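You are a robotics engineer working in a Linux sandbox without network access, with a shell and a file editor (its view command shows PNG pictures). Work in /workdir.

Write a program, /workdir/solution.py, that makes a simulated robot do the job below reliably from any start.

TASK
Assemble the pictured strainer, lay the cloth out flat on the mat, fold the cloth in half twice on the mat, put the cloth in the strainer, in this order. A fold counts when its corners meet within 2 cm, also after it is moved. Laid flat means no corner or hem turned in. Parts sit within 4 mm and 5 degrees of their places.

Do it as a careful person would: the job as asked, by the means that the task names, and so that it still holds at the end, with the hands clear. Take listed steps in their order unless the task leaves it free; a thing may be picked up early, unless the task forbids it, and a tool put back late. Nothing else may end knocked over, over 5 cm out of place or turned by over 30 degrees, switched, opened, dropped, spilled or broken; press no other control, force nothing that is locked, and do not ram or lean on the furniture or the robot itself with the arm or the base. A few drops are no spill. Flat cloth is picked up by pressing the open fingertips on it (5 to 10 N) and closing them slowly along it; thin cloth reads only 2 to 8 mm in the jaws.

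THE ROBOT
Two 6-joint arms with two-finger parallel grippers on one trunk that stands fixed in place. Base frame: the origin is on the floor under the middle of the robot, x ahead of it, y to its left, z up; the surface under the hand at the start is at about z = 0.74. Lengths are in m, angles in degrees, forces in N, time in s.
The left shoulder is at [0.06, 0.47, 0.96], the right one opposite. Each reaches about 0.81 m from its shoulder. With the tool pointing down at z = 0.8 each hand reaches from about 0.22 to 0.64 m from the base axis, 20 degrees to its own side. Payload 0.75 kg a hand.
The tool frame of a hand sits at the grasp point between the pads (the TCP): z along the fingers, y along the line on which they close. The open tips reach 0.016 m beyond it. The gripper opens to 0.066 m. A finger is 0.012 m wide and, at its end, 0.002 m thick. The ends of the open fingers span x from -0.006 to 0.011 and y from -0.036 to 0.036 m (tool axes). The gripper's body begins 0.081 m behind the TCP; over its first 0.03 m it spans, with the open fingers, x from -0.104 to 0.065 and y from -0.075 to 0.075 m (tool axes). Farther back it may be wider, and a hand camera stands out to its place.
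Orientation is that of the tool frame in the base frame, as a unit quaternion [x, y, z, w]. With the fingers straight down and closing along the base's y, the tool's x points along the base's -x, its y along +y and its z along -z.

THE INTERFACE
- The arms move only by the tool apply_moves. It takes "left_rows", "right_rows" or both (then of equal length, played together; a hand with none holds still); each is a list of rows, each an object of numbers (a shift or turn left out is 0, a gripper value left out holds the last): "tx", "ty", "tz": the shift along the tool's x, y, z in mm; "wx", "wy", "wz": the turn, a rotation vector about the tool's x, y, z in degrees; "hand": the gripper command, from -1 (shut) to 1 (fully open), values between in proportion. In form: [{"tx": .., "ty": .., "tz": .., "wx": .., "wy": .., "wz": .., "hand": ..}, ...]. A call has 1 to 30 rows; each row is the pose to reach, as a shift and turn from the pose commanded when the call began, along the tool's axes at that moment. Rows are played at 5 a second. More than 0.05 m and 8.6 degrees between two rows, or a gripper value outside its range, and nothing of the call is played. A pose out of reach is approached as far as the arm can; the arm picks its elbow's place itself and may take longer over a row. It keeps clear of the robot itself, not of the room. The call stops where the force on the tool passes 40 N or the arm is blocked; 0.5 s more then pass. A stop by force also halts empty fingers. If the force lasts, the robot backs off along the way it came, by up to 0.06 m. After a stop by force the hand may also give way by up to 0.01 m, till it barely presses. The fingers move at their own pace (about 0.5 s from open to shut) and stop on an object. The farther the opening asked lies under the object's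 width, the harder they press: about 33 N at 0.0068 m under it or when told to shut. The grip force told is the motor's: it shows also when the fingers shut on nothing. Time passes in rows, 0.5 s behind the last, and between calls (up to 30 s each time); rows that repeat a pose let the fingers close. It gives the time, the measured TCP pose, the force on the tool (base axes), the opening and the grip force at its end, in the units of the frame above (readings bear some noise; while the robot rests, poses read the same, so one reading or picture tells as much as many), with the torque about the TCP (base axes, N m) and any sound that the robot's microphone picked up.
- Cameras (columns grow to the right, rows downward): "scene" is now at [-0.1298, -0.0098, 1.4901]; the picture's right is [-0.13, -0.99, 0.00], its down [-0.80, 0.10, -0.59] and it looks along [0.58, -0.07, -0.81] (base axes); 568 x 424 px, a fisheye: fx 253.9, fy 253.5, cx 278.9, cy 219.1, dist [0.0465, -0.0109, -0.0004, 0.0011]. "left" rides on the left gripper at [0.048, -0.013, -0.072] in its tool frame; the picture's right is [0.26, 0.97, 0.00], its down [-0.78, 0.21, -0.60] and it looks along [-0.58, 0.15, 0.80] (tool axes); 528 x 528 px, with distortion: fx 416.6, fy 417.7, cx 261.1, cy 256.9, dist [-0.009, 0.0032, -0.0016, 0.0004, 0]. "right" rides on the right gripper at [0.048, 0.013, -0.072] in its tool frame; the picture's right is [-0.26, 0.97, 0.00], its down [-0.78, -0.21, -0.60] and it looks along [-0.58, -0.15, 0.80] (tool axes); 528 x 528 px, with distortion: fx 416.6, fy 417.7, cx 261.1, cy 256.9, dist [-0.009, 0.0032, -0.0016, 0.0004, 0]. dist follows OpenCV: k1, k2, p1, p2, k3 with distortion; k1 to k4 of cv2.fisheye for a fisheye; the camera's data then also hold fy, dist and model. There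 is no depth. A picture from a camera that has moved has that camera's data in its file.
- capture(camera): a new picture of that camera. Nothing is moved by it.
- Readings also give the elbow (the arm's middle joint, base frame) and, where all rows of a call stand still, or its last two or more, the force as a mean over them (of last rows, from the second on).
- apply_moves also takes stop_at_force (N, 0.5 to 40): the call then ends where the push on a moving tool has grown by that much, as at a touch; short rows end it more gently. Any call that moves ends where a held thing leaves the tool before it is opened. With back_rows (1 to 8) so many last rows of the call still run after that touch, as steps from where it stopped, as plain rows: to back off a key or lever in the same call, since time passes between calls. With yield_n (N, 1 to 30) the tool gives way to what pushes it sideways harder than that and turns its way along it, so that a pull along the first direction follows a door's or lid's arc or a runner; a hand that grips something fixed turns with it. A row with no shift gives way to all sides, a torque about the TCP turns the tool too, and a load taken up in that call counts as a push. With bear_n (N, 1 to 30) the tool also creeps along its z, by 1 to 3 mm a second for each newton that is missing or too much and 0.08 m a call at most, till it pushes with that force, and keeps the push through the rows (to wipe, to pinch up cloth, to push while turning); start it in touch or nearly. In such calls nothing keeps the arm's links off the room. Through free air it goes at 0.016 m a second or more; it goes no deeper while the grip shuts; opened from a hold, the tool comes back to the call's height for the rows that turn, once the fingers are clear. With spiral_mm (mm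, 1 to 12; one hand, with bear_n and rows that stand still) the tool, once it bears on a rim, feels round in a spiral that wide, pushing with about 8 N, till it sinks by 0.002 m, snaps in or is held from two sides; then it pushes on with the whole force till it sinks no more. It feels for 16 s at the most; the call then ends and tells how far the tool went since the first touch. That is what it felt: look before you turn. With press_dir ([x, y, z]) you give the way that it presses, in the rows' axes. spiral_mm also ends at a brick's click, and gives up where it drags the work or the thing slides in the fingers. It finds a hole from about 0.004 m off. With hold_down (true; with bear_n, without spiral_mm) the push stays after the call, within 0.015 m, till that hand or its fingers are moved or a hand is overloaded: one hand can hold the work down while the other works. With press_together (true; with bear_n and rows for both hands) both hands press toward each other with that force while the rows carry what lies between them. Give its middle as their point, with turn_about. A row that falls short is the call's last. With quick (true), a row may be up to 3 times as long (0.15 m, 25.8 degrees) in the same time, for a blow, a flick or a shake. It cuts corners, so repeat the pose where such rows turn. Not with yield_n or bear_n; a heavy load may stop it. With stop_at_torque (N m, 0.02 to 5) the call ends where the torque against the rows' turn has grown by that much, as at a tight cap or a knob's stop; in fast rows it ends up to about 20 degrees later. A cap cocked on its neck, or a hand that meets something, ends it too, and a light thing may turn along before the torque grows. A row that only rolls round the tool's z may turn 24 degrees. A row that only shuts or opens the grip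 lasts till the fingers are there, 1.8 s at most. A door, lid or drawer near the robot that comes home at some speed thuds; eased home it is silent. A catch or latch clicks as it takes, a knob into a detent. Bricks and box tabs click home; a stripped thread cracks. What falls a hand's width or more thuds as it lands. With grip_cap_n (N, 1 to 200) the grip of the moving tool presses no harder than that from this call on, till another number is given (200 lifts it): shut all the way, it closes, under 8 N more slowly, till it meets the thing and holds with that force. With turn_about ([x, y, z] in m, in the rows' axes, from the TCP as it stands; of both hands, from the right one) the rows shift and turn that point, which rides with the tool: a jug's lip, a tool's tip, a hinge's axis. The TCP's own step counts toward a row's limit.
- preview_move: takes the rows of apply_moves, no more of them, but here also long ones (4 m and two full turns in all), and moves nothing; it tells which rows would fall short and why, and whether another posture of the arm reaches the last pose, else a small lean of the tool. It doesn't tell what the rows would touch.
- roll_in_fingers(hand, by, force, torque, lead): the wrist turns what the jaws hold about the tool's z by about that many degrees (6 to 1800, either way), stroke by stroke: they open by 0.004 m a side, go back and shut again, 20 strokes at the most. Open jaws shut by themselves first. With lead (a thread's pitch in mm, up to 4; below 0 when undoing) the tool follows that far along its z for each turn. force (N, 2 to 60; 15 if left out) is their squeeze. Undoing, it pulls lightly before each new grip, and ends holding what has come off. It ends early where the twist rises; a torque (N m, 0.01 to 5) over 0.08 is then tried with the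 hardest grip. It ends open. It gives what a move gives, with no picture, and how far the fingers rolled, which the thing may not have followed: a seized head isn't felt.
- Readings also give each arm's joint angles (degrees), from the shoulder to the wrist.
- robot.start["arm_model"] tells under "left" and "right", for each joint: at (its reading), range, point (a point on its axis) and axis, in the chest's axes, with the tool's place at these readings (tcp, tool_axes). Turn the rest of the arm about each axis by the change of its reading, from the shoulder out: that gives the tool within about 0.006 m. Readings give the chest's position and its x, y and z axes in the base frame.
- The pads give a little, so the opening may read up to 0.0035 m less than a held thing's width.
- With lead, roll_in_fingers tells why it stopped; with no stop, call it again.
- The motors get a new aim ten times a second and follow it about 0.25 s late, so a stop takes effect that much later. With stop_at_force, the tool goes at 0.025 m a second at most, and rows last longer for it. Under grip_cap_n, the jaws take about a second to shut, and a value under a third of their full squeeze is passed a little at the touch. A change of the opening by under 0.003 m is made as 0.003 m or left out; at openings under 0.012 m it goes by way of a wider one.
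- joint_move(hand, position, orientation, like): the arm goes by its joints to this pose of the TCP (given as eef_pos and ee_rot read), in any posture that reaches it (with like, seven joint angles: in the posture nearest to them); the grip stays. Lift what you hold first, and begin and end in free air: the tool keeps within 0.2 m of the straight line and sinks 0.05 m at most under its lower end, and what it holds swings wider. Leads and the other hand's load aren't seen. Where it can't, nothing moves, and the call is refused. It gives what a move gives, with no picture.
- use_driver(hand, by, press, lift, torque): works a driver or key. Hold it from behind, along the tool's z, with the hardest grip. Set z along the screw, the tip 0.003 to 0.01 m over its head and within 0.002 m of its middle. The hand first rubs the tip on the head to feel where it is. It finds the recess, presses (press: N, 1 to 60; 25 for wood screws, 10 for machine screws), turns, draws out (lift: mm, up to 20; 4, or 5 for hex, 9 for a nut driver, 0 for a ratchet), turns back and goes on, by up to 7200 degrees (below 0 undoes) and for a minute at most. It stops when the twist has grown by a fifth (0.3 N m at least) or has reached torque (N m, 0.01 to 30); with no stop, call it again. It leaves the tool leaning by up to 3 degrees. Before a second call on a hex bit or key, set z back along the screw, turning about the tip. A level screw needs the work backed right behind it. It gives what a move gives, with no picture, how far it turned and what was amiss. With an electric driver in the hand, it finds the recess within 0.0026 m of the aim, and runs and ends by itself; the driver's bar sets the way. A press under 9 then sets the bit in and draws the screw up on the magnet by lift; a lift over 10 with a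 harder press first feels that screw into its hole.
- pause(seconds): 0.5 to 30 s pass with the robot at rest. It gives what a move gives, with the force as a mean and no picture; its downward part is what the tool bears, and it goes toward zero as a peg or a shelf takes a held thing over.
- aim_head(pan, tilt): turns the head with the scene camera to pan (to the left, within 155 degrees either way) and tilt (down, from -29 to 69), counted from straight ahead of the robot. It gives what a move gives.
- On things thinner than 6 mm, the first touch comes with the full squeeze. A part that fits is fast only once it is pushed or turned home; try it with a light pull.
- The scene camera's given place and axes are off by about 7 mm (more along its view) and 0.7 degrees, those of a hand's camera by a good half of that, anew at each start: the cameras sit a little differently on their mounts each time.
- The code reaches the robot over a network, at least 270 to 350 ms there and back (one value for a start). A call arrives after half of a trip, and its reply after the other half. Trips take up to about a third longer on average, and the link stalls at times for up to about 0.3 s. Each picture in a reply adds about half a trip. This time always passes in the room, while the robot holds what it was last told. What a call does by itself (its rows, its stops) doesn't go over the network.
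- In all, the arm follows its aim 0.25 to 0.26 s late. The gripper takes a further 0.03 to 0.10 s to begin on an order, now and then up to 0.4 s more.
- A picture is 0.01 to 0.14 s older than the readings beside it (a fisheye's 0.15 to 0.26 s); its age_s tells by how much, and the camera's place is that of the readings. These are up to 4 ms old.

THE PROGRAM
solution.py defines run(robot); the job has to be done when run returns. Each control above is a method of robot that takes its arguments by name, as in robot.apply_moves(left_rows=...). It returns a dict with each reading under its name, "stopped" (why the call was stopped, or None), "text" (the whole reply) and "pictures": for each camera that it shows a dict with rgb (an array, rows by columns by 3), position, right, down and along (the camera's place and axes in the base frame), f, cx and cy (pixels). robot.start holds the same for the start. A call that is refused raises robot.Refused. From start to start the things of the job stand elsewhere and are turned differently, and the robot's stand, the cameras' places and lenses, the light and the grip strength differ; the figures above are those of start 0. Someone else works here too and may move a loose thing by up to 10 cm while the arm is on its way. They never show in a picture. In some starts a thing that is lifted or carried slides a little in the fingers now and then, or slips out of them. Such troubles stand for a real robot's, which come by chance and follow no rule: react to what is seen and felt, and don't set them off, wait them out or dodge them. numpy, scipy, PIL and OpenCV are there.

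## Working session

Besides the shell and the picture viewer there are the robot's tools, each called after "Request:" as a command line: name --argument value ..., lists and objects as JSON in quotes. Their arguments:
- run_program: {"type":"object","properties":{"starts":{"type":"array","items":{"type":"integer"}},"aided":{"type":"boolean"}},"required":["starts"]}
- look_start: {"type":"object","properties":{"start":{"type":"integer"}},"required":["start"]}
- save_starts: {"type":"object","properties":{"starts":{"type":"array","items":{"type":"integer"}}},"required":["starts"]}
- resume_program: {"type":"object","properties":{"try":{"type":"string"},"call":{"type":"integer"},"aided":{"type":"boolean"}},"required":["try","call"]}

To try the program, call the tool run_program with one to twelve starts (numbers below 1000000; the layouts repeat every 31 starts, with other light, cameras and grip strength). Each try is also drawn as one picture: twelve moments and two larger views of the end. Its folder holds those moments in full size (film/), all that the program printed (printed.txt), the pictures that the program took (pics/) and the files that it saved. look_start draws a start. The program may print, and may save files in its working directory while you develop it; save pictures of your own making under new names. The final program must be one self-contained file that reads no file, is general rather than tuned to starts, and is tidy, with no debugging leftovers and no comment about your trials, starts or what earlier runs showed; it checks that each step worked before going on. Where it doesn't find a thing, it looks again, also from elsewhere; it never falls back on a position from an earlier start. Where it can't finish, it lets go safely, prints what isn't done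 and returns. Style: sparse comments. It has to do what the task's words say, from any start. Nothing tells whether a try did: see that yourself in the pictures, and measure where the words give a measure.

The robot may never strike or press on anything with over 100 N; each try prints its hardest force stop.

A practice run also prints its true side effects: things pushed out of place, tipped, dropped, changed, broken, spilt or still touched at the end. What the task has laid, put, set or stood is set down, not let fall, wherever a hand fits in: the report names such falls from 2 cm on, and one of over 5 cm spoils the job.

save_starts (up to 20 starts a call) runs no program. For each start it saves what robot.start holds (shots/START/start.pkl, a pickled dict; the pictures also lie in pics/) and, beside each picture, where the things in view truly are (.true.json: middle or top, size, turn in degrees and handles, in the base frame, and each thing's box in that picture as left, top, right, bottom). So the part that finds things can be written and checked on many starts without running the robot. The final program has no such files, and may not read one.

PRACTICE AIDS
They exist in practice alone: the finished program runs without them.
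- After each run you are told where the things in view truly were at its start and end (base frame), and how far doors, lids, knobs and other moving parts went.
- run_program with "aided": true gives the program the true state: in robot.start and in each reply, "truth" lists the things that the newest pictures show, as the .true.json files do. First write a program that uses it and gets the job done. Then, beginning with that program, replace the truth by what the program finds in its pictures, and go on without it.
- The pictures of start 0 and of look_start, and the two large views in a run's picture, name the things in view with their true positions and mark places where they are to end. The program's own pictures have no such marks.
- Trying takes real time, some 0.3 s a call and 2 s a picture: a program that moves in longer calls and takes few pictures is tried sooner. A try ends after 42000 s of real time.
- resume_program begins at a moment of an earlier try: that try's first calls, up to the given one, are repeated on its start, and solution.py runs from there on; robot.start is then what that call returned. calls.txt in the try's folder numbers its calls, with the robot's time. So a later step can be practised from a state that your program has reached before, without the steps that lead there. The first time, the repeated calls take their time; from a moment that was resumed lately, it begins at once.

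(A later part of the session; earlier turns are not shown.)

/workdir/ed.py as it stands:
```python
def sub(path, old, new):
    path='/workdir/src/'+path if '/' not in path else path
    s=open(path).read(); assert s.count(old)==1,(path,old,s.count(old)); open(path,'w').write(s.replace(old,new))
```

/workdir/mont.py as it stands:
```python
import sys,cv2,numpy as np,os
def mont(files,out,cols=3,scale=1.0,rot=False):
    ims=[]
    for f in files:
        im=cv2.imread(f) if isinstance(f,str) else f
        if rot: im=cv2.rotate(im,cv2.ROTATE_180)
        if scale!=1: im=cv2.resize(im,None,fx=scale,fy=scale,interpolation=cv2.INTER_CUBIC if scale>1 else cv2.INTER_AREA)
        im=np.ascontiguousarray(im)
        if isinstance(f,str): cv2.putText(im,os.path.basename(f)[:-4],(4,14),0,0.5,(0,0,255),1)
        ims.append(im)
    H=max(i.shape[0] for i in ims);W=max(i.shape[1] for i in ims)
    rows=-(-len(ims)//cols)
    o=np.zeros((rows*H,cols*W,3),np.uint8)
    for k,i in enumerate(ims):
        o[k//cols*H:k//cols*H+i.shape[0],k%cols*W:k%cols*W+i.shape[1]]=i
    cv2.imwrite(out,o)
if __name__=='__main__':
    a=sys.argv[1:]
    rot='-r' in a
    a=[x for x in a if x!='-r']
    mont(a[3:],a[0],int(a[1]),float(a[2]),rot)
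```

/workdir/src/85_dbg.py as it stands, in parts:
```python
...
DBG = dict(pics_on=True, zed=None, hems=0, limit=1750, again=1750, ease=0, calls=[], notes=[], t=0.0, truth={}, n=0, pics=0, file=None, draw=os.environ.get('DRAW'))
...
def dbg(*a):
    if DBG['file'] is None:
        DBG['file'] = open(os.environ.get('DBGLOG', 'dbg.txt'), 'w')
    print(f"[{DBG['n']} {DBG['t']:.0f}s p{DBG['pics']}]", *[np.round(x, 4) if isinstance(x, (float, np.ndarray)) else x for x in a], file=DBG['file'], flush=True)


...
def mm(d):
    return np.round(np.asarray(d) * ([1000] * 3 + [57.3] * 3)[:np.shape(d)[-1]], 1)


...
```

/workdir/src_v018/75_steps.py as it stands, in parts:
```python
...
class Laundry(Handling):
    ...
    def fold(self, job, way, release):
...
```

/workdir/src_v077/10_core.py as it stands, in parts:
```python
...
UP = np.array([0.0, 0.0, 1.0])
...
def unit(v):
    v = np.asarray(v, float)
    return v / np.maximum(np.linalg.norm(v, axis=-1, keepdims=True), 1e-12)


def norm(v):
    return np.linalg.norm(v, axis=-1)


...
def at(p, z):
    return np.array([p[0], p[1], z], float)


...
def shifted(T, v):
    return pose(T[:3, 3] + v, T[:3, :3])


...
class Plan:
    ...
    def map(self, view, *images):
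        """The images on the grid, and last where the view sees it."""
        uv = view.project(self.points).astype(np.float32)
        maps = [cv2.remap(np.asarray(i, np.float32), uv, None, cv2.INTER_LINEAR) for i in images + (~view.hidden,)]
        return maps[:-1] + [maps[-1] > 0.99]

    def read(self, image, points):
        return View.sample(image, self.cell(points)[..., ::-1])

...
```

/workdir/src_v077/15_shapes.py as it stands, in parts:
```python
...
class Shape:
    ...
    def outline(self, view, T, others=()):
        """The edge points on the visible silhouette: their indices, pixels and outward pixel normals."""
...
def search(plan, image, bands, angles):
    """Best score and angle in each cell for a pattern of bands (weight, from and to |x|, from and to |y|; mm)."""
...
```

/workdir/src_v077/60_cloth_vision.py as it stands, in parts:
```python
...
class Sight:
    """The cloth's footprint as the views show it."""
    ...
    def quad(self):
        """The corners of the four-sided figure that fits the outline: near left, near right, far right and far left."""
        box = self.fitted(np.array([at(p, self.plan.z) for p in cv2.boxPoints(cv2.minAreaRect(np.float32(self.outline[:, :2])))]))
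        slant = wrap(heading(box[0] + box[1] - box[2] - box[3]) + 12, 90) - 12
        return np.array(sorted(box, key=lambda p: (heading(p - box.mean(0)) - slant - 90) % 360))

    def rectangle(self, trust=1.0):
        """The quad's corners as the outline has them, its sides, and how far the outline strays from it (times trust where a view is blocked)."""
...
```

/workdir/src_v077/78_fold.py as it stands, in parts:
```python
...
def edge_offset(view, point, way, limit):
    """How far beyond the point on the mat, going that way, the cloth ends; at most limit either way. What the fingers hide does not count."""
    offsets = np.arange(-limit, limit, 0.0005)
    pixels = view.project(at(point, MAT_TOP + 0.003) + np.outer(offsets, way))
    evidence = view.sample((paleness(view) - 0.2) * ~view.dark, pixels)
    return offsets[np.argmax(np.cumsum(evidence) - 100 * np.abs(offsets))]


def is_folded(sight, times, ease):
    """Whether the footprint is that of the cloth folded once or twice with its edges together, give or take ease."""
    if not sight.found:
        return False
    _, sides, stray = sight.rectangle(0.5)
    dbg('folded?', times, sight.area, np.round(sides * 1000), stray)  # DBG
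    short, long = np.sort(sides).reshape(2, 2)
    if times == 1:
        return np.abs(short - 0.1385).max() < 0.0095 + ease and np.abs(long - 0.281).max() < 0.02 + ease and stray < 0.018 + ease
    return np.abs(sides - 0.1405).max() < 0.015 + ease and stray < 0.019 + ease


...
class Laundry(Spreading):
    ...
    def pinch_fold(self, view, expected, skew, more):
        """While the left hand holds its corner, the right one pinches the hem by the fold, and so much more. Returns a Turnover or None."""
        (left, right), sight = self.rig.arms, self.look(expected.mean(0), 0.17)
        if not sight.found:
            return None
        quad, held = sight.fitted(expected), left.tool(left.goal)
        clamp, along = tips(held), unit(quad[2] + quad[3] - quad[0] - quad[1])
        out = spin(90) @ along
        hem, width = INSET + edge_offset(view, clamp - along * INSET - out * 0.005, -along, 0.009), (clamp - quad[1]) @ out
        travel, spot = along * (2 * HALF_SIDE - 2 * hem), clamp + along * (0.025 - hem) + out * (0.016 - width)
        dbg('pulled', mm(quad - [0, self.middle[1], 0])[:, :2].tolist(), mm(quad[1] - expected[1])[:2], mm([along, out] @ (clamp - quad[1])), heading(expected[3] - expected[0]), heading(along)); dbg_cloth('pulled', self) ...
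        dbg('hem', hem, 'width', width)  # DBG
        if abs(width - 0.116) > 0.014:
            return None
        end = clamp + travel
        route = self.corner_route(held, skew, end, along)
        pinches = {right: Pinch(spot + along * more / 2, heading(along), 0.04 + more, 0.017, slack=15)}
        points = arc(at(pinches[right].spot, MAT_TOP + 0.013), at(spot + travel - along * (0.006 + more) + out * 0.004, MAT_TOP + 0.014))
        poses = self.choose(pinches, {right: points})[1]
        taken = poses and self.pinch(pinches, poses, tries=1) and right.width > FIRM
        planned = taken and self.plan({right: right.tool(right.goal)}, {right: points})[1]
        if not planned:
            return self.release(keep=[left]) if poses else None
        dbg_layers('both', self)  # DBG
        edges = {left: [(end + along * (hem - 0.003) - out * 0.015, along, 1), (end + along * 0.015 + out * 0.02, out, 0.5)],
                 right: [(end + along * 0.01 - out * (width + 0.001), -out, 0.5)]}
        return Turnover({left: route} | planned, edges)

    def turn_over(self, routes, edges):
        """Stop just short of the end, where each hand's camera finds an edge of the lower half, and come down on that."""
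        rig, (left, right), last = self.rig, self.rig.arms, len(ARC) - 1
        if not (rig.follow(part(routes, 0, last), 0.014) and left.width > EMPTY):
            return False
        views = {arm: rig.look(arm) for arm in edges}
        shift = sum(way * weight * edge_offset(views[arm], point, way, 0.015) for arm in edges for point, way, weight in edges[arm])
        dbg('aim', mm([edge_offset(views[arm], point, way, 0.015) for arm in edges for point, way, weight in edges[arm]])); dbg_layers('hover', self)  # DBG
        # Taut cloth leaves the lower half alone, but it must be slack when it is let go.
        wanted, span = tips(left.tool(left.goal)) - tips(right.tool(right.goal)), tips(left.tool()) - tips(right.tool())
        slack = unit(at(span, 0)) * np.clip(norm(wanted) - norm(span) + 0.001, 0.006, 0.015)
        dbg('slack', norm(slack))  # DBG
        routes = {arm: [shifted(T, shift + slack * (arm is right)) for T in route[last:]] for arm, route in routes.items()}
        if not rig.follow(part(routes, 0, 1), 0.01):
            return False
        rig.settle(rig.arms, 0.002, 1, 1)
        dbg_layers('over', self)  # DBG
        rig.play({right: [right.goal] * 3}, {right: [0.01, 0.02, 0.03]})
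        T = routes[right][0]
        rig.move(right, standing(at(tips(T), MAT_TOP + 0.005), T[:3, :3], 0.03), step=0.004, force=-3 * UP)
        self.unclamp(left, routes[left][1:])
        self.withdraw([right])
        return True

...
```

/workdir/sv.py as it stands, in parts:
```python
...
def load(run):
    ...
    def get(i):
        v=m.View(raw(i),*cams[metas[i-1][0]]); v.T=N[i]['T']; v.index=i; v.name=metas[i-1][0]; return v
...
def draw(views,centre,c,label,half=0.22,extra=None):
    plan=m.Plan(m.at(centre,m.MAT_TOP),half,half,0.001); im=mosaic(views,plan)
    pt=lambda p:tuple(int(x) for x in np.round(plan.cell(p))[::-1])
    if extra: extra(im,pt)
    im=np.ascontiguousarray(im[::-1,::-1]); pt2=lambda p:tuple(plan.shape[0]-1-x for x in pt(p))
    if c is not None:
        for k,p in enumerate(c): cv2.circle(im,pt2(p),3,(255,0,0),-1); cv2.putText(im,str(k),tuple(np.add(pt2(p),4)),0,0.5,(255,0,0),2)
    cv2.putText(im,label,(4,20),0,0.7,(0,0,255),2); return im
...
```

```bash
cd /workdir && cat src/60_cloth_vision.py; ls runs/077_start287 | head -40; cat sv.py | head -60
```

```text
# ---------------------------------------------------------------- seeing the cloth

SIDE = 0.27
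TABLE_EDGE = 0.236
STRIPE = 0.035
Corner = collections.namedtuple('Corner', 'place inward angle doubt index')


def stripes(view):
    return ramp(view.red, 0.2, 0.5) * ramp(view.blue, -0.36, -0.26) * ~view.dark


def paleness(view):
    glare = ramp(blur(np.float32(view.raw[..., 0]), 1), 238, 248)
    return ramp(view.blue, -0.34, -0.25) * np.maximum(ramp(view.red, -0.07, -0.01) * ramp(view.blue, 0.03, -0.02), glare) * ~view.dark


def linen(view):
    """How much each pixel looks like the cloth. Paper is told from it by being a little bluer."""
    pale = paleness(view)
    plain = (pale > 0.9) & (view.red < 0.1)
    striped = plain & (blur(stripes(view), 3) > 0.02)
    if striped.sum() < 30:
        return pale
    bluer = view.blue - np.median(view.blue[striped]) - 0.03 * ramp(np.float32(view.raw[..., 1]), 232, 250)
    paper = plain & (blur((bluer - 0.036) * plain, 2.5) > 0)
    paper = cv2.morphologyEx(np.uint8(paper), cv2.MORPH_OPEN, disc(2))
    count, labels, stats, _ = cv2.connectedComponentsWithStats(paper)
    sheets = np.isin(labels, np.flatnonzero(stats[:, cv2.CC_STAT_AREA] > 500)) & (paper > 0)
    return pale * (1 - cv2.dilate(np.uint8(sheets), disc(3)))


def bright(view):
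    """Which pixels are about as bright as the cloth: that tells it from the grey floor and the sieve's mesh."""
    light, near = view.light + view.red, blur(stripes(view) * linen(view), 3) > 0.1
    return light > np.percentile(light[near], 60) - 0.5 if near.any() else ~view.dark


def cloth_places(view):
    """Where the scene camera shows bright, faintly striped patches on the table, the likeliest first."""
    plan = Plan([0.51, 0, TABLE + 0.015], 0.28, 0.67, 0.003)
    pale, red, light, seen = plan.map(view, linen(view), view.red, view.light)
    patch = cv2.morphologyEx(np.uint8((pale > 0.5) & (light > np.median(light[seen]) + 0.1)), cv2.MORPH_OPEN, disc(3))
    count, labels, _, middles = cv2.connectedComponentsWithStats(patch)
    lines = ramp(red - cv2.morphologyEx(red, cv2.MORPH_OPEN, disc(3)), 0.03, 0.1) * cv2.erode(patch, disc(2))
    weights = np.bincount(labels.ravel(), lines.ravel(), count)
    return [plan.place(middles[i, ::-1]) for i in np.argsort(-weights)[:2] if weights[i] > 3]


def line_through(points):
    """A point on the line that fits the points, and its direction."""
    line = cv2.fitLine(np.float32(points[:, :2] * 1000), cv2.DIST_HUBER, 2, 0.01, 0.001).ravel().astype(float)
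    return at(line[2:] / 1000, points[0, 2]), at(line[:2], 0)


def crossing(a, b):
    return a[0] + a[1] * np.linalg.lstsq(np.c_[a[1], -b[1]], b[0] - a[0], rcond=None)[0][0]


class Sight:
    """The cloth's footprint as the views show it."""

    def __init__(self, views, centre, mat, half=0.3, step=0.001):
        self.views = views  # DBG
        for view in views:
            hands = cv2.morphologyEx(np.uint8(view.dark), cv2.MORPH_OPEN, disc(6))
            view.hidden = view.hidden | (cv2.dilate(hands, disc(8)) > 0)
        self.plan = plan = Plan(centre + UP * 0.001, half, half, step)
        in_sieve = centre[2] > MAT_TOP + 0.01
        on_table = (plan.points[..., 0] > TABLE_EDGE + 0.008) & ~in_sieve
        likeness = np.where(in_sieve | (square_distance(mat, plan.points) < MAT_HALF - 0.003), hull(plan, views, paleness), hull(plan, views, linen))
        likeness = likeness * np.maximum(hull(plan, views, bright), on_table)
        mask = cv2.morphologyEx(np.uint8(blur(likeness, 1) > 0.5), cv2.MORPH_OPEN, disc((0.004 if in_sieve else 0.002) / step))
        mask = cv2.morphologyEx(mask, cv2.MORPH_CLOSE, disc(0.003 / step))
        self.maps = [plan.map(view, stripes(view), view.light) for view in views]
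        self.red, seen = np.max([(red * seen, seen) for red, _, seen in self.maps], 0)
        count, labels = cv2.connectedComponents(mask)
        weights = np.bincount(labels.ravel(), self.red.ravel() * mask.ravel(), count)
        mask = np.uint8((labels == np.argmax(weights)) & (mask > 0))
        contours = cv2.findContours(mask, cv2.RETR_EXTERNAL, cv2.CHAIN_APPROX_NONE)[0]
        self.mask = cv2.drawContours(mask, contours, -1, 1, -1) > 0
        self.outline = plan.place(contours[0][:, 0, ::-1]) if contours else np.zeros((0, 3))
        self.points = plan.points[self.mask]
        self.area = self.mask.sum() * (step / SIDE) ** 2
        self.found = self.area > 0.06 and weights.max() * step ** 2 > 5e-5
        self.middle = (self.points.min(0) + self.points.max(0)) / 2 if self.found else centre
        self.seen = cv2.erode(np.uint8(seen), disc(3), borderValue=0)
        self.seen_by_all = cv2.erode(np.uint8(np.min([seen for _, _, seen in self.maps] or [seen], 0)), disc(3))
        self.whole = self.found and plan.read(self.seen, self.outline).mean() > 0.995
        dbg_sight(self)  # DBG

    def inward(self, p, radius=0.03):
        near = self.points[norm(self.points[:, :2] - p[:2]) < radius]
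        return unit(at(near.mean(0) - p, 0))

    def gap(self, p):
        return norm(self.outline[:, :2] - p[:2]).min()

    def walk(self, start, steps):
        return self.outline[(start + np.asarray(steps)) % len(self.outline)]

    def shading(self, p):
        """How unevenly the cloth round p is lit: little where it lies flat."""
        near = (norm(self.plan.points[..., :2] - p[:2]) < 0.022) & (cv2.erode(np.uint8(self.mask), disc(1)) > 0)
        samples = [light[near & seen & (red < 0.05)] for red, light, seen in self.maps]
        return np.mean([sample.std() for sample in samples if len(sample) > 40] or [0.1])

    def unlike_corner(self, place, inward):
        """How poorly the stripes near place match those of the cloth's corners, which have one beside either hem."""
        along = np.arange(0.006, 0.034, 0.002)[:, None]
        misfits = []
        for u, v in itertools.permutations([spin(45) @ inward, spin(-45) @ inward]):
            stripe = max(self.plan.read(self.red, place + u * along + v * (gap + slope * (along - 0.006))).mean()
                         - abs(gap - STRIPE) / 0.04 - 0.7 * abs(slope)
                         for gap in STRIPE + np.linspace(-0.01, 0.01, 11) for slope in np.linspace(-0.3, 0.3, 7))
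            margin = self.plan.read(self.red, place + u * along + v * np.arange(0.003, 0.022, 0.002)[:, None, None]).mean()
            misfits.append(1.8 * (1 - max(stripe, 0)) + 15 * min(margin, 0.1))
        return min(misfits)

    def corners(self):
        """The convex corners of the outline, those most like a corner of flat cloth first."""
        out, reach = self.outline, 22
        back, ahead = unit(np.roll(out, reach, 0) - out), unit(np.roll(out, -reach, 0) - out)
        sharpness = np.where(self.plan.read(self.mask, out + unit(back + ahead) * 0.006) > 0.5, (back * ahead).sum(1), -1)
        found = []
        for i in np.flatnonzero((sharpness >= maximum_filter1d(sharpness, 2 * reach, mode='wrap')) & (sharpness > -0.7)):
            legs = [self.walk(i, way * np.arange(6, 34)) for way in (1, -1)]
            lines = [line_through(leg) for leg in legs]
            ways = [way * np.sign(way @ (leg[-1] - leg[0])) for (_, way), leg in zip(lines, legs)]
            angle, place = np.degrees(np.arccos(np.clip(ways[0] @ ways[1], -1, 1))), crossing(*lines)
            blunt, inward = min(self.gap(place), 0.015), unit(ways[0] + ways[1])
            place = place if blunt < 0.005 else out[i]
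            doubt = (max(angle - 90, 0) / 29 + blunt / 0.03 + min(self.shading(out[i]), 0.1) / 0.042 + self.unlike_corner(place, inward)
                     + 3 * (self.plan.read(self.seen, place[None])[0] < 0.5))
            found.append(Corner(place, inward, angle, doubt, i))
        return sorted(found, key=lambda corner: corner.doubt)

    def legs(self, corner):
        """The points up to which the outline runs straight from the corner, both ways."""
        for way in (1, -1):
            walk = self.walk(corner.index, way * np.arange(130))
            bows = [np.abs(np.cross(walk[:n] - corner.place, unit(walk[n] - corner.place))[:, 2]).max() for n in range(20, 130)]
            yield walk[19 + np.argmax(np.r_[bows, 1] > 0.005)]

    def off_hem(self, a, b):
        """How far the outline between two corners is from being a straight edge as long as the cloth's side."""
        count = wrap(b.index - a.index, len(self.outline))
        edge = self.walk(a.index, np.arange(abs(count) + 1, dtype=int) * int(np.sign(count)))
        bow = np.abs(np.cross(edge - a.place, unit(b.place - a.place))[:, 2]).max()
        return abs(norm(b.place - a.place) - SIDE) + bow

    def pairs(self):
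        """Pairs of corners that may be neighbouring corners of the cloth, with their doubts, the likeliest first."""
        found = [(a.doubt + b.doubt + min(self.off_hem(a, b) / 0.02, 2), a, b) for a, b in itertools.combinations(self.corners, 2)
                 if 0.14 < norm(a.place - b.place) < SIDE + 0.025]
        return sorted(found, key=lambda pair: pair[0])

    def fitted(self, box):
        """The crossings of four straight lines along the outline, near the sides of the box."""
        for band in (0.03, 0.012, 0.008):
            lines = []
            for a, b in zip(box, np.roll(box, -1, 0)):
                along, across = ((self.outline - a) @ np.c_[unit(b - a), np.cross(unit(b - a), UP)]).T
                near = self.outline[(np.abs(across) < band) & (np.abs(along - norm(b - a) / 2) < 0.42 * norm(b - a))]
                lines.append(line_through(np.r_[near, [a, b]]))
            box = np.array([crossing(lines[i - 1], lines[i]) for i in range(4)])
        return box

    def quad(self):
        """The corners of the four-sided figure that fits the outline: near left, near right, far right and far left."""
        box = self.fitted(np.array([at(p, self.plan.z) for p in cv2.boxPoints(cv2.minAreaRect(np.float32(self.outline[:, :2])))]))
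        slant = wrap(heading(box[0] + box[1] - box[2] - box[3]) + 12, 90) - 12
        return np.array(sorted(box, key=lambda p: (heading(p - box.mean(0)) - slant - 90) % 360))

    def rectangle(self, trust=1.0):
        """The quad's corners as the outline has them, its sides, and how far the outline strays from it (times trust where a view is blocked)."""
        quad = self.quad()
        ends = list(zip(quad, np.roll(quad, -1, 0)))
        marks = np.concatenate([np.linspace(a, b, 60) for a, b in ends])
        distances = norm(marks[:, None, :2] - self.outline[None, :, :2])
        weights = np.maximum(self.plan.read(self.seen_by_all, np.r_[self.outline, marks]), trust)
        stray = (np.r_[distances.min(0), distances.min(1)] * weights).max()
        places = [corner.place for corner in self.corners]
        corners = np.array([min(places + [p], key=lambda q: norm(q - p) or 0.012) for p in quad])
        return corners, np.array([norm(b - a) for a, b in ends]), stray
calls.txt
dbg.txt
film
film.png
log.pkl
pics
printed.txt
solution.py
state.pkl
"""Offline access to the Sights of a run: sights(run) -> list of (pic index, views, centre, true corners)"""
import replay,pickle,numpy as np,cv2,sys,os
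from pv import pics
m=replay.module()
def load(run):
    start,calls,notes=pickle.load(open(f'/workdir/runs/{run}/log.pkl','rb'))
    P=pics(run); metas=[(c,p) for call in calls if not isinstance(call[2],str) for c,p in call[2]['pictures'].items()]
    N={k['index']:k for t,n,k in notes if t=='view'}
    def raw(i):
        p=dict(metas[i-1][1]); p['rgb']=cv2.imread(P[i-1])[...,::-1].copy(); return p
    cache=f'/workdir/runs/{run}/cal.pkl'
    for t,n,k in notes:
        if t=='cal': pickle.dump((k['mat'],k['cams'],k['true_mat']),open(cache,'wb'))
    if not os.path.exists(cache):
        dbg=m.dbg; m.dbg=lambda *a:None; m.DBG['pics']=0
        rec=m.Recorder(replay.Fake('/workdir/runs/'+run)); rig=m.Rig(rec); mat=m.calibrate(rig); m.dbg=dbg
        pickle.dump((mat,{a.name:(a.balance,a.fingers) for a in rig.arms}|{'scene':(rig.scene_balance,None)},np.array(m.truth('mat')[0]['top']) if m.truth('mat') else None),open(cache,'wb'))
    mat,cams,true_mat=pickle.load(open(cache,'rb'))
    def get(i):
        v=m.View(raw(i),*cams[metas[i-1][0]]); v.T=N[i]['T']; v.index=i; v.name=metas[i-1][0]; return v
    out=[]
    for t,n,k in notes:
        if t=='sight':
            c=m.apply(mat,np.array(k['cloth'][0]['own_corners'])-true_mat) if k['cloth'] else None
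            out.append((k['views'][-1] if k['views'] else 0,k['views'],k['centre'],c))
    return mat,get,out
def mosaic(views,plan):
    best=np.zeros(plan.shape); im=np.zeros(plan.shape+(3,),np.float32)
    for v in views:
        rgb,dark,seen=plan.map(v,v.rgb,v.dark); q=seen*(dark<0.5)*(v.eye[2]-plan.z)/m.norm(plan.points-v.eye)**2
        if not best.any(): q=q*10
        im[q>best]=rgb[q>best]; best=np.maximum(best,q)
    return np.ascontiguousarray(np.uint8(np.clip(im,0,255))[...,::-1])
def draw(views,centre,c,label,half=0.22,extra=None):
    plan=m.Plan(m.at(centre,m.MAT_TOP),half,half,0.001); im=mosaic(views,plan)
    pt=lambda p:tuple(int(x) for x in np.round(plan.cell(p))[::-1])
    if extra: extra(im,pt)
    im=np.ascontiguousarray(im[::-1,::-1]); pt2=lambda p:tuple(plan.shape[0]-1-x for x in pt(p))
    if c is not None:
        for k,p in enumerate(c): cv2.circle(im,pt2(p),3,(255,0,0),-1); cv2.putText(im,str(k),tuple(np.add(pt2(p),4)),0,0.5,(255,0,0),2)
    cv2.putText(im,label,(4,20),0,0.7,(0,0,255),2); return im
if __name__=='__main__':
    from mont import mont
    ims=[]
    for spec in sys.argv[3:]:
        run,idx=spec.split(':'); mat,get,S=load(run)
        for k in (range(len(S)) if idx=='*' else map(int,idx.split(','))):
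            if k<len(S):
                i,vs,centre,c=S[k]; ims.append(draw([get(j) for j in vs],centre if c is None else (c.max(0)+c.min(0))/2,c,f'{run[4:].replace("start","s")} #{k} p{i}'))
    mont(ims,'/workdir/v/a.png',int(sys.argv[1]),float(sys.argv[2]))
```

```bash
cd /workdir && sed -i 's/plan.map(v,v.rgb,v.dark)/plan.map(v,v.raw*v.balance,v.dark)/' sv.py && cat > an102.py <<'E'
import sys,sv,cv2,numpy as np
from mont import mont
m=sv.m; m.dbg=lambda *a:None; m.dbg_sight=lambda s:None
ims=[]
for spec in sys.argv[3:]:
    run,ps=spec.split(':'); mat,get,S=sv.load(run)
    for p in map(int,ps.split(',')):
        i,vs,centre,c=[s for s in S if s[0]==p][-1]
        views=[get(j) for j in vs]; s=m.Sight(views,centre,mat); q,sides,stray=s.rectangle(0.5); q=s.quad()
        for v in views:
            def extra(im,pt):
                for o in s.outline[::3]: cv2.circle(im,pt(o),0,(0,255,0),-1)
                cv2.polylines(im,[np.array([pt(x) for x in q])],True,(255,0,255),1)
            ims.append(sv.draw([v],s.middle,c,f'{run[-3:]} p{v.index} {v.name[0]} {stray*1000:.0f}',0.125,extra))
mont(ims,'/workdir/v/a.png',int(sys.argv[1]),float(sys.argv[2]))
E
python3 an102.py 4 1.5 077_start287:83,85 077_start288:81,83 077_start281:83
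```

```text
(no output)
```

View /workdir/v/a.png

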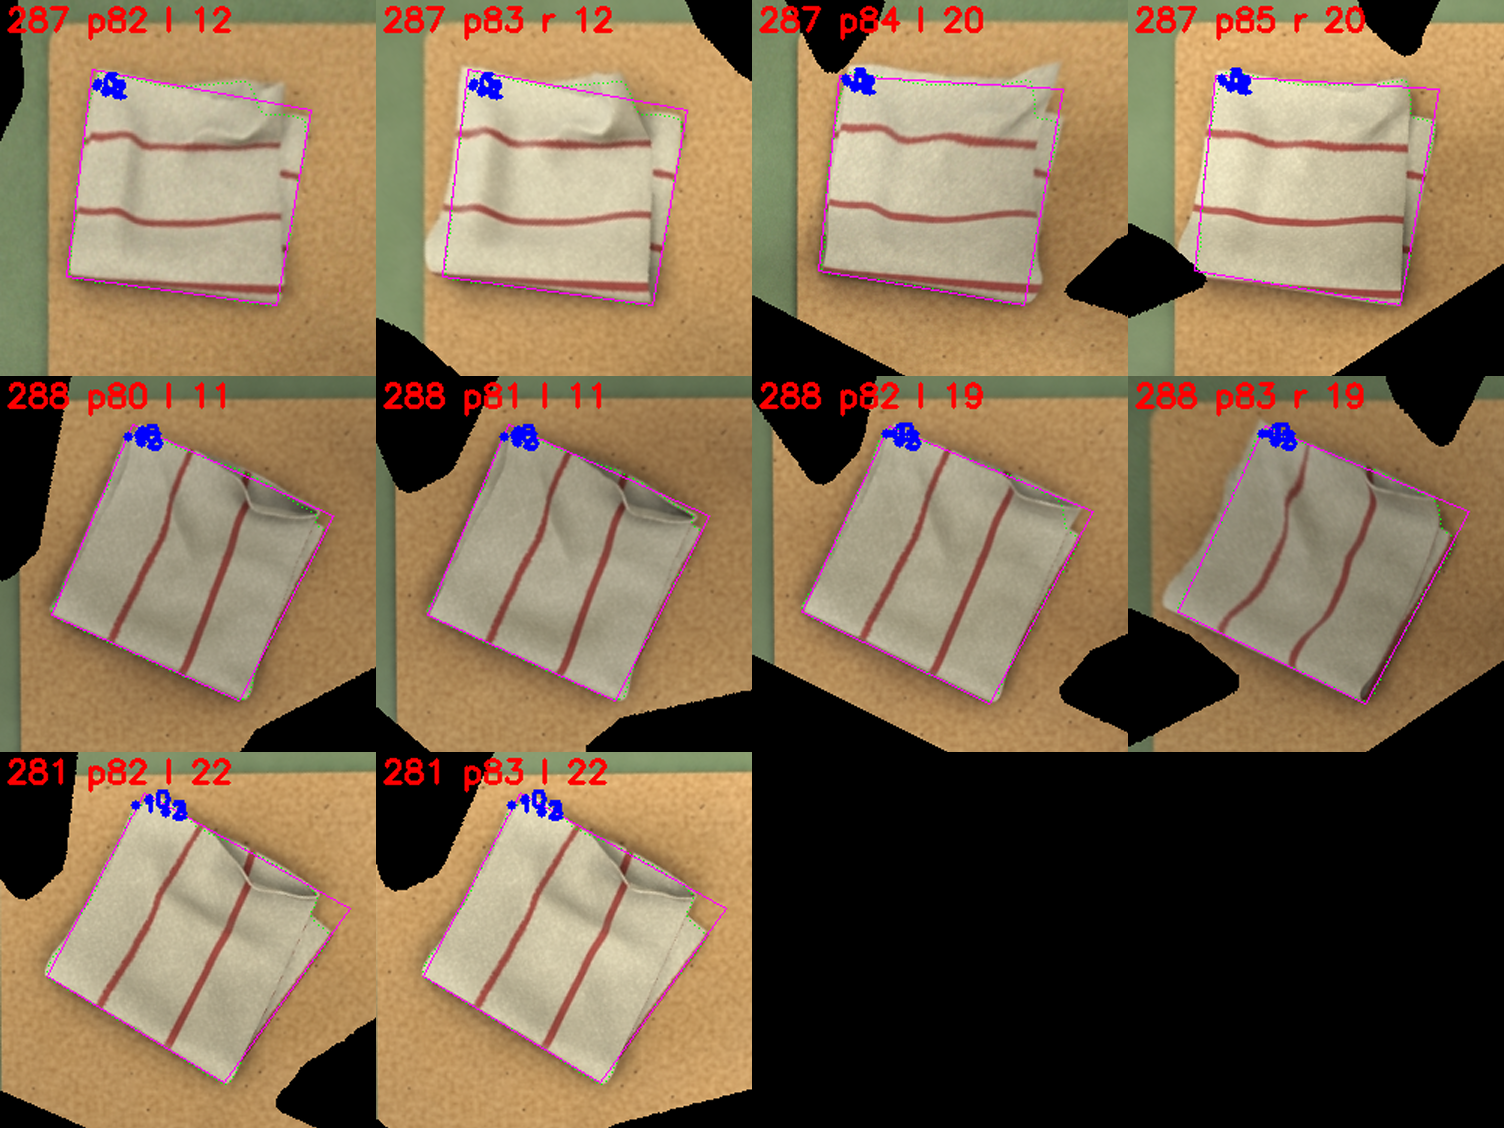

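```bash
cd /workdir && cat > an103.py <<'E'
import sys,sv,cv2,numpy as np,glob,re
from mont import mont
m=sv.m; m.dbg=lambda *a:None; m.dbg_sight=lambda s:None
ims=[]
for pat in sys.argv[3:]:
  for d in sorted(glob.glob(f'runs/{pat}*')):
    run=d[5:]; L=open(d+'/dbg.txt').read().split('\n'); todo=[]; state=None
    for l in L:
        if ' pinched ' in l and state is None: pin=l
        if '] aim' in l: state=l.split('aim')[1]; w=re.search(r"'right', ([\d.]+)",pin).group(1)
        if '] slack' in l: sl=l.split()[-1]
        if state and 'folded? 2' in l:
            todo.append((int(re.search(r' p(\d+)\]',l).group(1)),state,w,sl)); state=None
    if not todo: continue
    mat,get,S=sv.load(run)
    for p,aim,w,sl in todo:
        i,vs,centre,c=[s for s in S if s[0]==p][-1]
        views=[get(j) for j in vs]; s=m.Sight(views,centre,mat); q,sides,stray=s.rectangle(0.5); q=s.quad()
        v=min(views,key=lambda v:m.norm((v.eye-q[2])[:2]))
        ims.append(sv.draw([v],s.middle,None,f'{run[-3:]} p{v.index} {stray*1000:.0f}',0.11))
        print(run,p,aim,w,sl,np.round(sides*1000),round(stray*1000))
mont(ims,'/workdir/v/a.png',int(sys.argv[1]),float(sys.argv[2]))
E
python3 an103.py 5 1.5 077 074
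```

```text
077_start279 93  [ 8.5 -1.5  0. ] 0.0076 0.0067 [141. 138. 142. 135.] 12
077_start281 83  [ 5. -9.  4.] 0.0062 0.0109 [138. 144. 158. 138.] 22
077_start281 139  [ 6.5 -7.5  7.5] 0.0098 0.0093 [138. 140. 149. 137.] 10
077_start283 87  [ 3.5 -6.  12.5] 0.0043 0.0097 [141. 139. 145. 140.] 8
077_start284 109  [  0.5 -14.    5.5] 0.0067 0.0101 [136. 148. 149. 128.] 11
077_start285 114  [ 1.  -4.   4.5] 0.0059 0.0122 [137. 139. 148. 136.] 15
077_start286 77  [ 1.  -6.5  2.5] 0.0068 0.0113 [139. 141. 142. 131.] 6
077_start287 85  [ 0.5 -6.5  7. ] 0.0018 0.009 [139. 146. 149. 130.] 20
077_start288 83  [  4.  -10.5   5.5] 0.0056 0.0141 [139. 145. 147. 137.] 19
077_start288 110  [ 3.5 -6.5  6.5] 0.0043 0.0103 [137. 136. 147. 143.] 6
074_start255 79  [ 3.5 -9.   9. ] 0.0027 0.0082 [139. 144. 148. 139.] 9
074_start256 87  [ 8.  -7.5  6. ] 0.0046 0.0107 [140. 138. 149. 137.] 12
074_start257 84  [ 0. -2.  0.] 0.0049 0.015 [138. 138. 146. 141.] 5
074_start258 100  [ 3. -9.  7.] 0.0086 0.0097 [143. 145. 141. 134.] 6
074_start258 143  [  5.  -15.    3.5] 0.0064 0.0136 [141. 150. 139. 135.] 12
074_start259 79  [  5.5 -11.    3.5] 0.0018 0.0098 [140. 137. 149. 139.] 6
074_start263 75  [ 6.5 -6.   6. ] 0.0062 0.0097 [138. 141. 144. 140.] 7
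```

View /workdir/v/a.png

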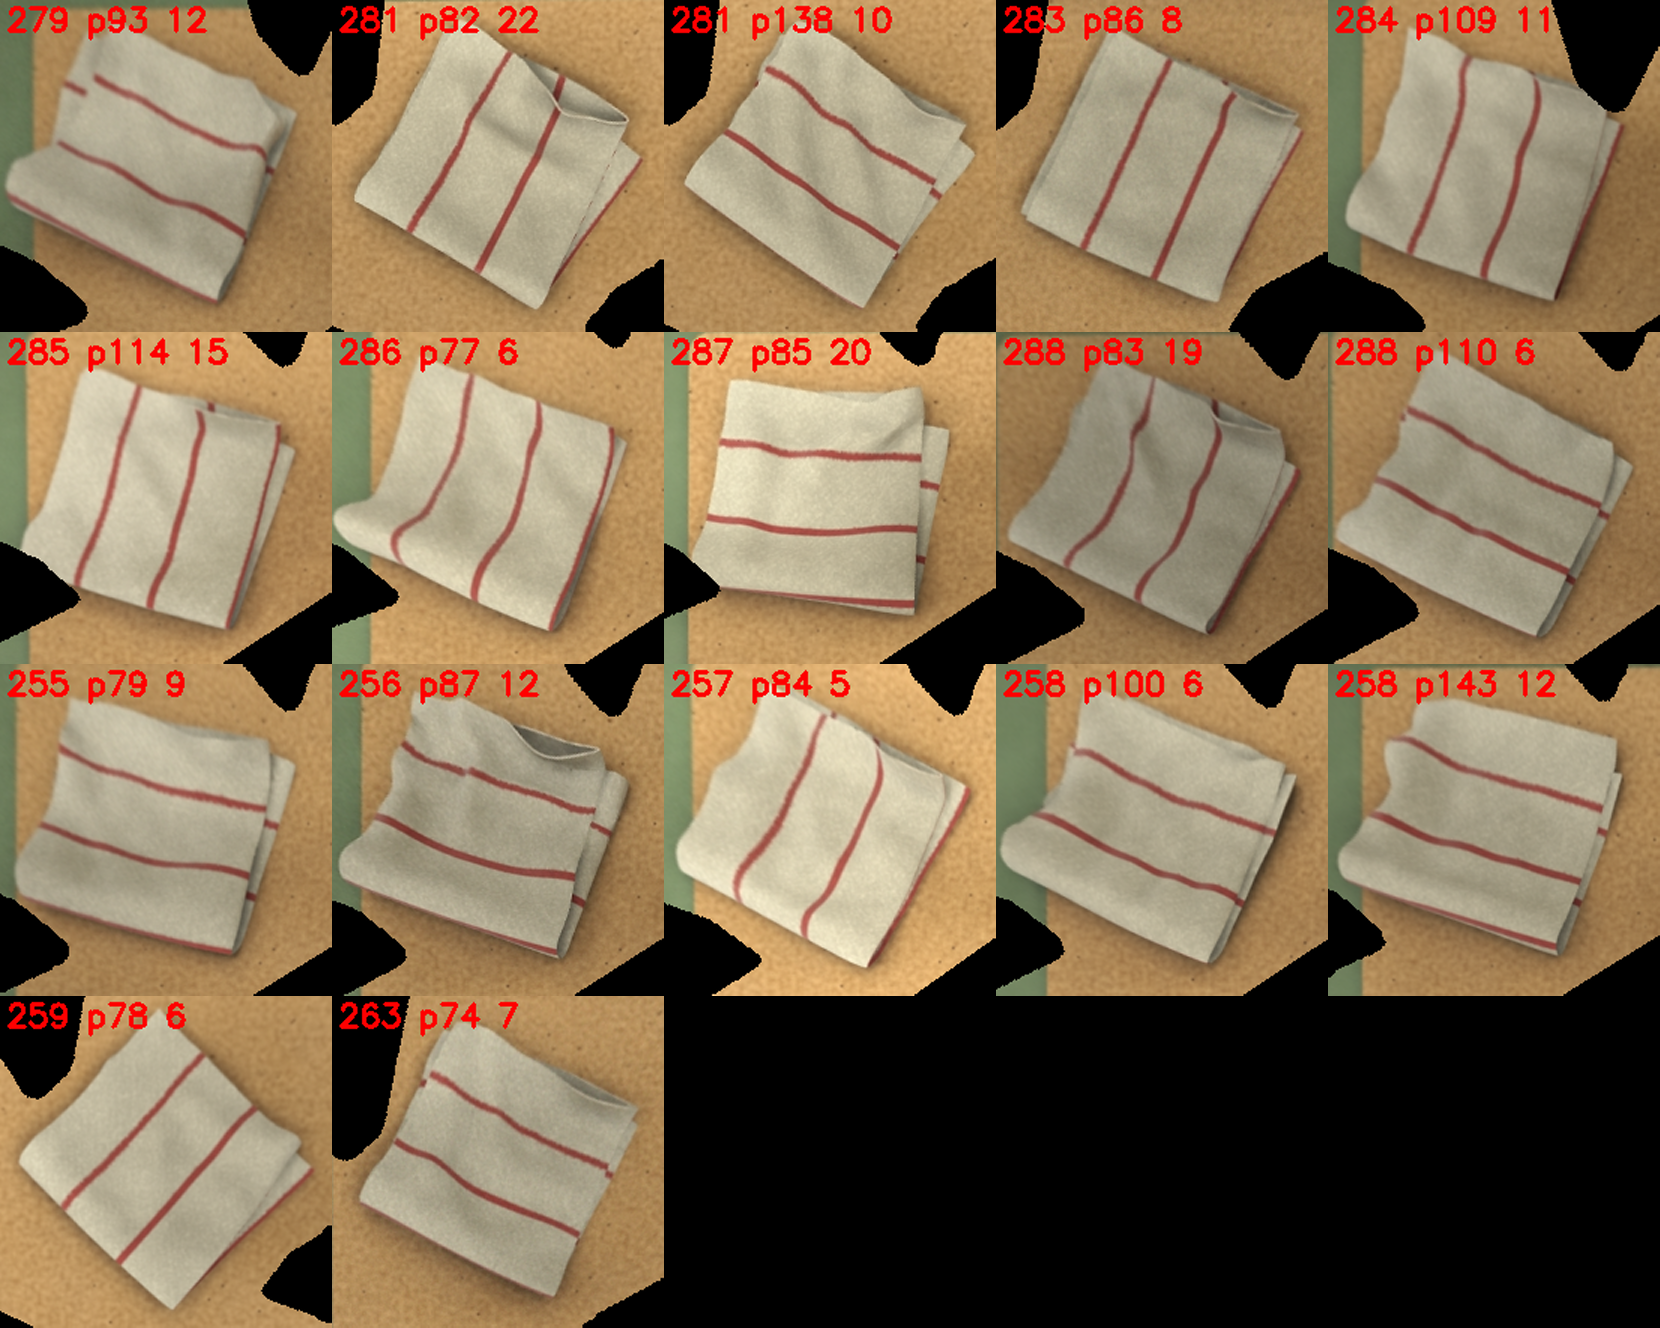

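```bash
cd /workdir && sed -n '/def dbg_layers/,/^def dbg_[a-z]*(.*):$/p' src/85_dbg.py | head -30; cat > an104.py <<'E'
import sys,glob,re,numpy as np
rows=[]
for pat in sys.argv[1:]:
  for d in sorted(glob.glob(f'runs/{pat}*')):
    cur=None
    for l in open(d+'/dbg.txt'):
        if '] pulled [[' in l: h=float(l.split()[-1])
        if '] aim' in l: cur=dict(run=d[5:],h=h,aim=np.array(re.findall(r'-?[\d.]+',l.split('aim')[1]),float)); rows.append(cur); stage=0
        g=re.search(r'Z (\w+) held (\[.*?\]) free (\[.*?\]) h-f (\[.*?\]).*most (\d+)',l)
        if g: last=g
        if cur and g and g.group(1) in('over','released') and g.group(1) not in cur: cur[g.group(1)]=g
        if cur and 'folded? 2' in l and 'pat' not in cur: cur['pat']=last
        if cur and 'spread right' in l: cur['wait']=1
        if cur and g and cur.get('wait') and 'end' not in cur: cur['end']=g
        if 'AGAIN' in l: cur=None
A=[];E=[]
for r in rows:
    if 'pat' not in r: continue
    t=np.radians(r['h']); R=np.array([[np.cos(t),np.sin(t)],[-np.sin(t),np.cos(t)]])
    f=lambda g,k,R=R:np.round(R@eval(g.group(k))[:2]).astype(int)
    e=r.get('end'); Re=np.array([[0,-1],[-1,0]])
    print(r['run'],r['aim'],'over',f(r['over'],4),'rel',f(r['released'],4),'pat: held',f(r['pat'],2),'free',f(r['pat'],3),'h-f',f(r['pat'],4),r['pat'].group(5),'| end',(e.group(2),e.group(3),e.group(4),e.group(5)) if e else '')
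    A.append(np.r_[f(r['over'],4),f(r['released'],4),f(r['pat'],2),f(r['pat'],3),f(r['pat'],4)])
print(np.median(A,0),np.mean(A,0).round(1),np.std(A,0).round(1))
E
python3 an104.py 072 073 074 077
```

```text
def dbg_layers(tag, work):
    """Held pair, free pair (top minus bottom), held minus free, heights from the bottom layer up."""
    if not truth('cloth') or not DBG['zed']:
        return dbg('Z', tag, dbg_widths(work))
    c = true_corners(work.mat)
    (hb, ht), (fb, ft) = DBG['zed']
    i = lambda v: np.round(np.asarray(v) * 1000).astype(int).tolist()
    held, free = (c[hb] + c[ht]) / 2, (c[fb] + c[ft]) / 2
    dbg('Z', tag, 'held', i(c[ht] - c[hb]), 'free', i(c[ft] - c[fb]), 'h-f', i(held - free), 'h', i(held[:2] - [work.middle[0] - MAT_HALF, work.middle[1]]),
        'z', i(c[[fb, ft, ht, hb], 2] - MAT_TOP), 'most', int(1000 * norm(c[:, None] - c[None]).max()), dbg_widths(work))


def dbg_trouble(step):
072_start224 [-4.5 -2.   0.5] over [-9 -7] rel [-5  1] pat: held [-7  2] free [ 2 -1] h-f [-5  3] 10 | end 
072_start225 [  0.  -12.5   8. ] over [-6 -3] rel [0 5] pat: held [-3 -4] free [-4  2] h-f [0 7] 10 | end 
072_start226 [ 8.  -0.5  0.5] over [-17  -9] rel [-4 -1] pat: held [-8 11] free [ 4 -2] h-f [-4  2] 14 | end 
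072_start227 [ 0.  -2.5  3.5] over [-8  0] rel [-4  6] pat: held [-2  5] free [-3  4] h-f [-4  7] 13 | end 
072_start228 [ 6.  -8.5 12. ] over [-16   1] rel [-11   8] pat: held [-6  5] free [-1  0] h-f [-9 11] 20 | end 
072_start229 [ 0.  -4.5  7.5] over [-21  -3] rel [-11   3] pat: held [-1 11] free [ 5 -2] h-f [-11   6] 19 | end 
072_start230 [ 0.  -2.5 -0.5] over [-23   7] rel [-10  14] pat: held [-9  1] free [  6 -25] h-f [-7 14] 32 | end 
072_start232 [ 1.5 -8.   8. ] over [-15   0] rel [-7  0] pat: held [-2  4] free [-2  1] h-f [-6  2] 11 | end 
073_start249 [ -5.  -11.   11.5] over [-18   1] rel [-2 -2] pat: held [-5  7] free [ 1 -2] h-f [-4  4] 10 | end ('[-3, -2, -3]', '[-2, 3, 1]', '[4, -3, 2]', '8')
073_start250 [  6. -15.   8.] over [-17   3] rel [-14  -3] pat: held [ 0 15] free [ 2 -2] h-f [-5  1] 19 | end ('[-2, -10, -9]', '[-3, 3, 0]', '[7, 2, 6]', '15')
073_start251 [ 1.5 -5.5  4. ] over [-12  -8] rel [-4  0] pat: held [ 6 -7] free [-2 -1] h-f [-1  5] 16 | end 
073_start252 [ 4.  -8.5  8. ] over [-14   4] rel [-2  7] pat: held [-8  7] free [ 4 -1] h-f [-1  7] 14 | end 
073_start254 [ 2.  -1.   2.5] over [-12  -7] rel [-8  0] pat: held [-4 11] free [ 3 -1] h-f [-7 -2] 19 | end ('[0, -6, -6]', '[-3, 3, 5]', '[8, 4, 8]', '17')
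073_start262 [ 5.5 -6.   6.5] over [-26   2] rel [-15  10] pat: held [-8 11] free [-1  2] h-f [-20  12] 30 | end ('[2, -10, -7]', '[0, 5, 0]', '[14, -10, 9]', '23')
074_start255 [ 3.5 -9.   9. ] over [-16  -2] rel [-8  5] pat: held [0 3] free [ 1 -2] h-f [-10   8] 16 | end ('[-3, -3, -7]', '[-2, 1, 1]', '[8, -5, 6]', '14')
074_start256 [ 8.  -7.5  6. ] over [-17   9] rel [-3 16] pat: held [3 6] free [  9 -21] h-f [-4 17] 31 | end ('[-2, -6, -8]', '[-7, 20, -2]', '[9, -15, 4]', '30')
074_start257 [ 0. -2.  0.] over [-24  -8] rel [-11   8] pat: held [-3  4] free [1 1] h-f [-9 10] 16 | end ('[-1, -2, -2]', '[-1, 2, 2]', '[7, -5, 7]', '11')
074_start258 [ 3. -9.  7.] over [-11   4] rel [-11   6] pat: held [6 3] free [-2  7] h-f [-6 10] 20 | end ('[-12, -5, -1]', '[1, -2, 1]', '[13, -3, 8]', '21')
074_start258 [  5.  -15.    3.5] over [-1 -4] rel [ 2 -6] pat: held [  0 -29] free [-5  6] h-f [ 2 -8] 28 | end ('[1, 22, -6]', '[4, -1, 1]', '[-2, 12, 1]', '24')
074_start259 [  5.5 -11.    3.5] over [-19   3] rel [-7  7] pat: held [-8  7] free [1 0] h-f [-4 10] 17 | end ('[1, -7, -8]', '[-2, 3, 4]', '[6, -3, 7]', '14')
074_start263 [ 6.5 -6.   6. ] over [-7 -4] rel [1 1] pat: held [-7  6] free [ 4 -1] h-f [1 1] 9 | end ('[1, -3, -3]', '[-4, 3, 2]', '[1, 4, 4]', '9')
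077_start279 [ 8.5 -1.5  0. ] over [-14  -4] rel [-7 -3] pat: held [-8 18] free [ 2 -2] h-f [-4 -6] 19 | end ('[5, -14, 0]', '[-3, 3, 0]', '[5, 9, 9]', '19')
077_start281 [ 5. -9.  4.] over [-15   5] rel [-1 13] pat: held [-6  7] free [1 0] h-f [-2 17] 20 | end 
077_start281 [ 6.5 -7.5  7.5] over [-14   5] rel [-7 12] pat: held [-11   8] free [ 3 -2] h-f [-7 12] 22 | end 
077_start283 [ 3.5 -6.  12.5] over [ -8 -11] rel [-2 -1] pat: held [0 7] free [1 0] h-f [-2  2] 9 | end ('[-2, -7, 0]', '[-2, 1, 3]', '[3, 2, 6]', '10')
077_start284 [  0.5 -14.    5.5] over [-6  3] rel [0 9] pat: held [-7  3] free [ 2 -1] h-f [0 9] 14 | end ('[1, -5, -9]', '[-2, 0, 2]', '[0, -5, 4]', '10')
077_start285 [ 1.  -4.   4.5] over [-8  2] rel [1 8] pat: held [-2  4] free [ 1 -2] h-f [0 8] 11 | end ('[-2, -2, -1]', '[-4, 3, 0]', '[0, 0, 3]', '5')
077_start286 [ 1.  -6.5  2.5] over [-10  -4] rel [-4  3] pat: held [-6  5] free [ 2 -4] h-f [-4  3] 11 | end ('[3, -3, -2]', '[-5, 4, 0]', '[5, 0, 5]', '10')
077_start287 [ 0.5 -6.5  7. ] over [-3 -2] rel [3 4] pat: held [-2 -1] free [-1  0] h-f [4 6] 9 | end 
077_start288 [  4.  -10.5   5.5] over [-7  1] rel [2 6] pat: held [-2  5] free [1 1] h-f [3 7] 11 | end 
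077_start288 [ 3.5 -6.5  6.5] over [-7 -3] rel [0 3] pat: held [-6  6] free [ 2 -2] h-f [0 5] 10 | end ('[-1, -5, -4]', '[-4, 4, 0]', '[-2, 3, 7]', '12')
[-14.   0.  -4.   5.  -4.   5.   1.  -1.  -4.   7.] [-12.9  -0.9  -4.8   4.5  -3.7   4.5   1.2  -1.6  -4.1   6.1] [6.1 4.9 4.9 5.3 4.2 7.8 2.9 6.1 4.7 5.7]
```

```bash
cd /workdir && python3 - <<'E'
from ed import sub
sub('78_fold.py',"""        edges = {left: [(end + along * (hem - 0.003) - out * 0.015, along, 1), (end + along * 0.015 + out * 0.02, out, 0.5)],
                 right: [(end + along * 0.01 - out * (width + 0.001), -out, 0.5)]}""","""        edges = {left: [(end + along * (hem - 0.005) - out * 0.015, along, 1), (end + along * 0.015 + out * 0.023, out, 0.5)],
                 right: [(end + along * 0.01 - out * (width - 0.003), -out, 0.5)]}""")
sub('78_fold.py',"along * (0.006 + more) + out * 0.004","along * (0.008 + more) + out * 0.004")
sub('78_fold.py',"shift = sum(way * weight * edge_offset(views[arm], point, way, 0.015)","shift = sum(way * weight * edge_offset(views[arm], point, way, 0.018)")
sub('78_fold.py',"mm([edge_offset(views[arm], point, way, 0.015)","mm([edge_offset(views[arm], point, way, 0.018)")
sub('78_fold.py',"""        slack = unit(at(span, 0)) * np.clip(norm(wanted) - norm(span) + 0.001, 0.006, 0.015)
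        dbg('slack', norm(slack))  # DBG
        routes = {arm: [shifted(T, shift + slack * (arm is right)) for T in route[last:]] for arm, route in routes.items()}""","""        out, slack = unit(at(span, 0)), np.clip(norm(wanted) - norm(span) + 0.001, 0.006, 0.015)
        dbg('slack', slack)  # DBG
        # A lower half that has moved sideways has also turned about the fold.
        shifts = {left: shift, right: shift + out * slack + np.cross(out, UP) * 0.6 * (shift @ out)}
        routes = {arm: [shifted(T, shifts[arm]) for T in route[last:]] for arm, route in routes.items()}""")
sub('78_fold.py',"stray < 0.019 + ease","stray < 0.02 + ease")
E
python3 pq.py 3 1.0 077_start285:81,85 077_start288:70,74 077_start282:79,83
```

```text
(no output)
```

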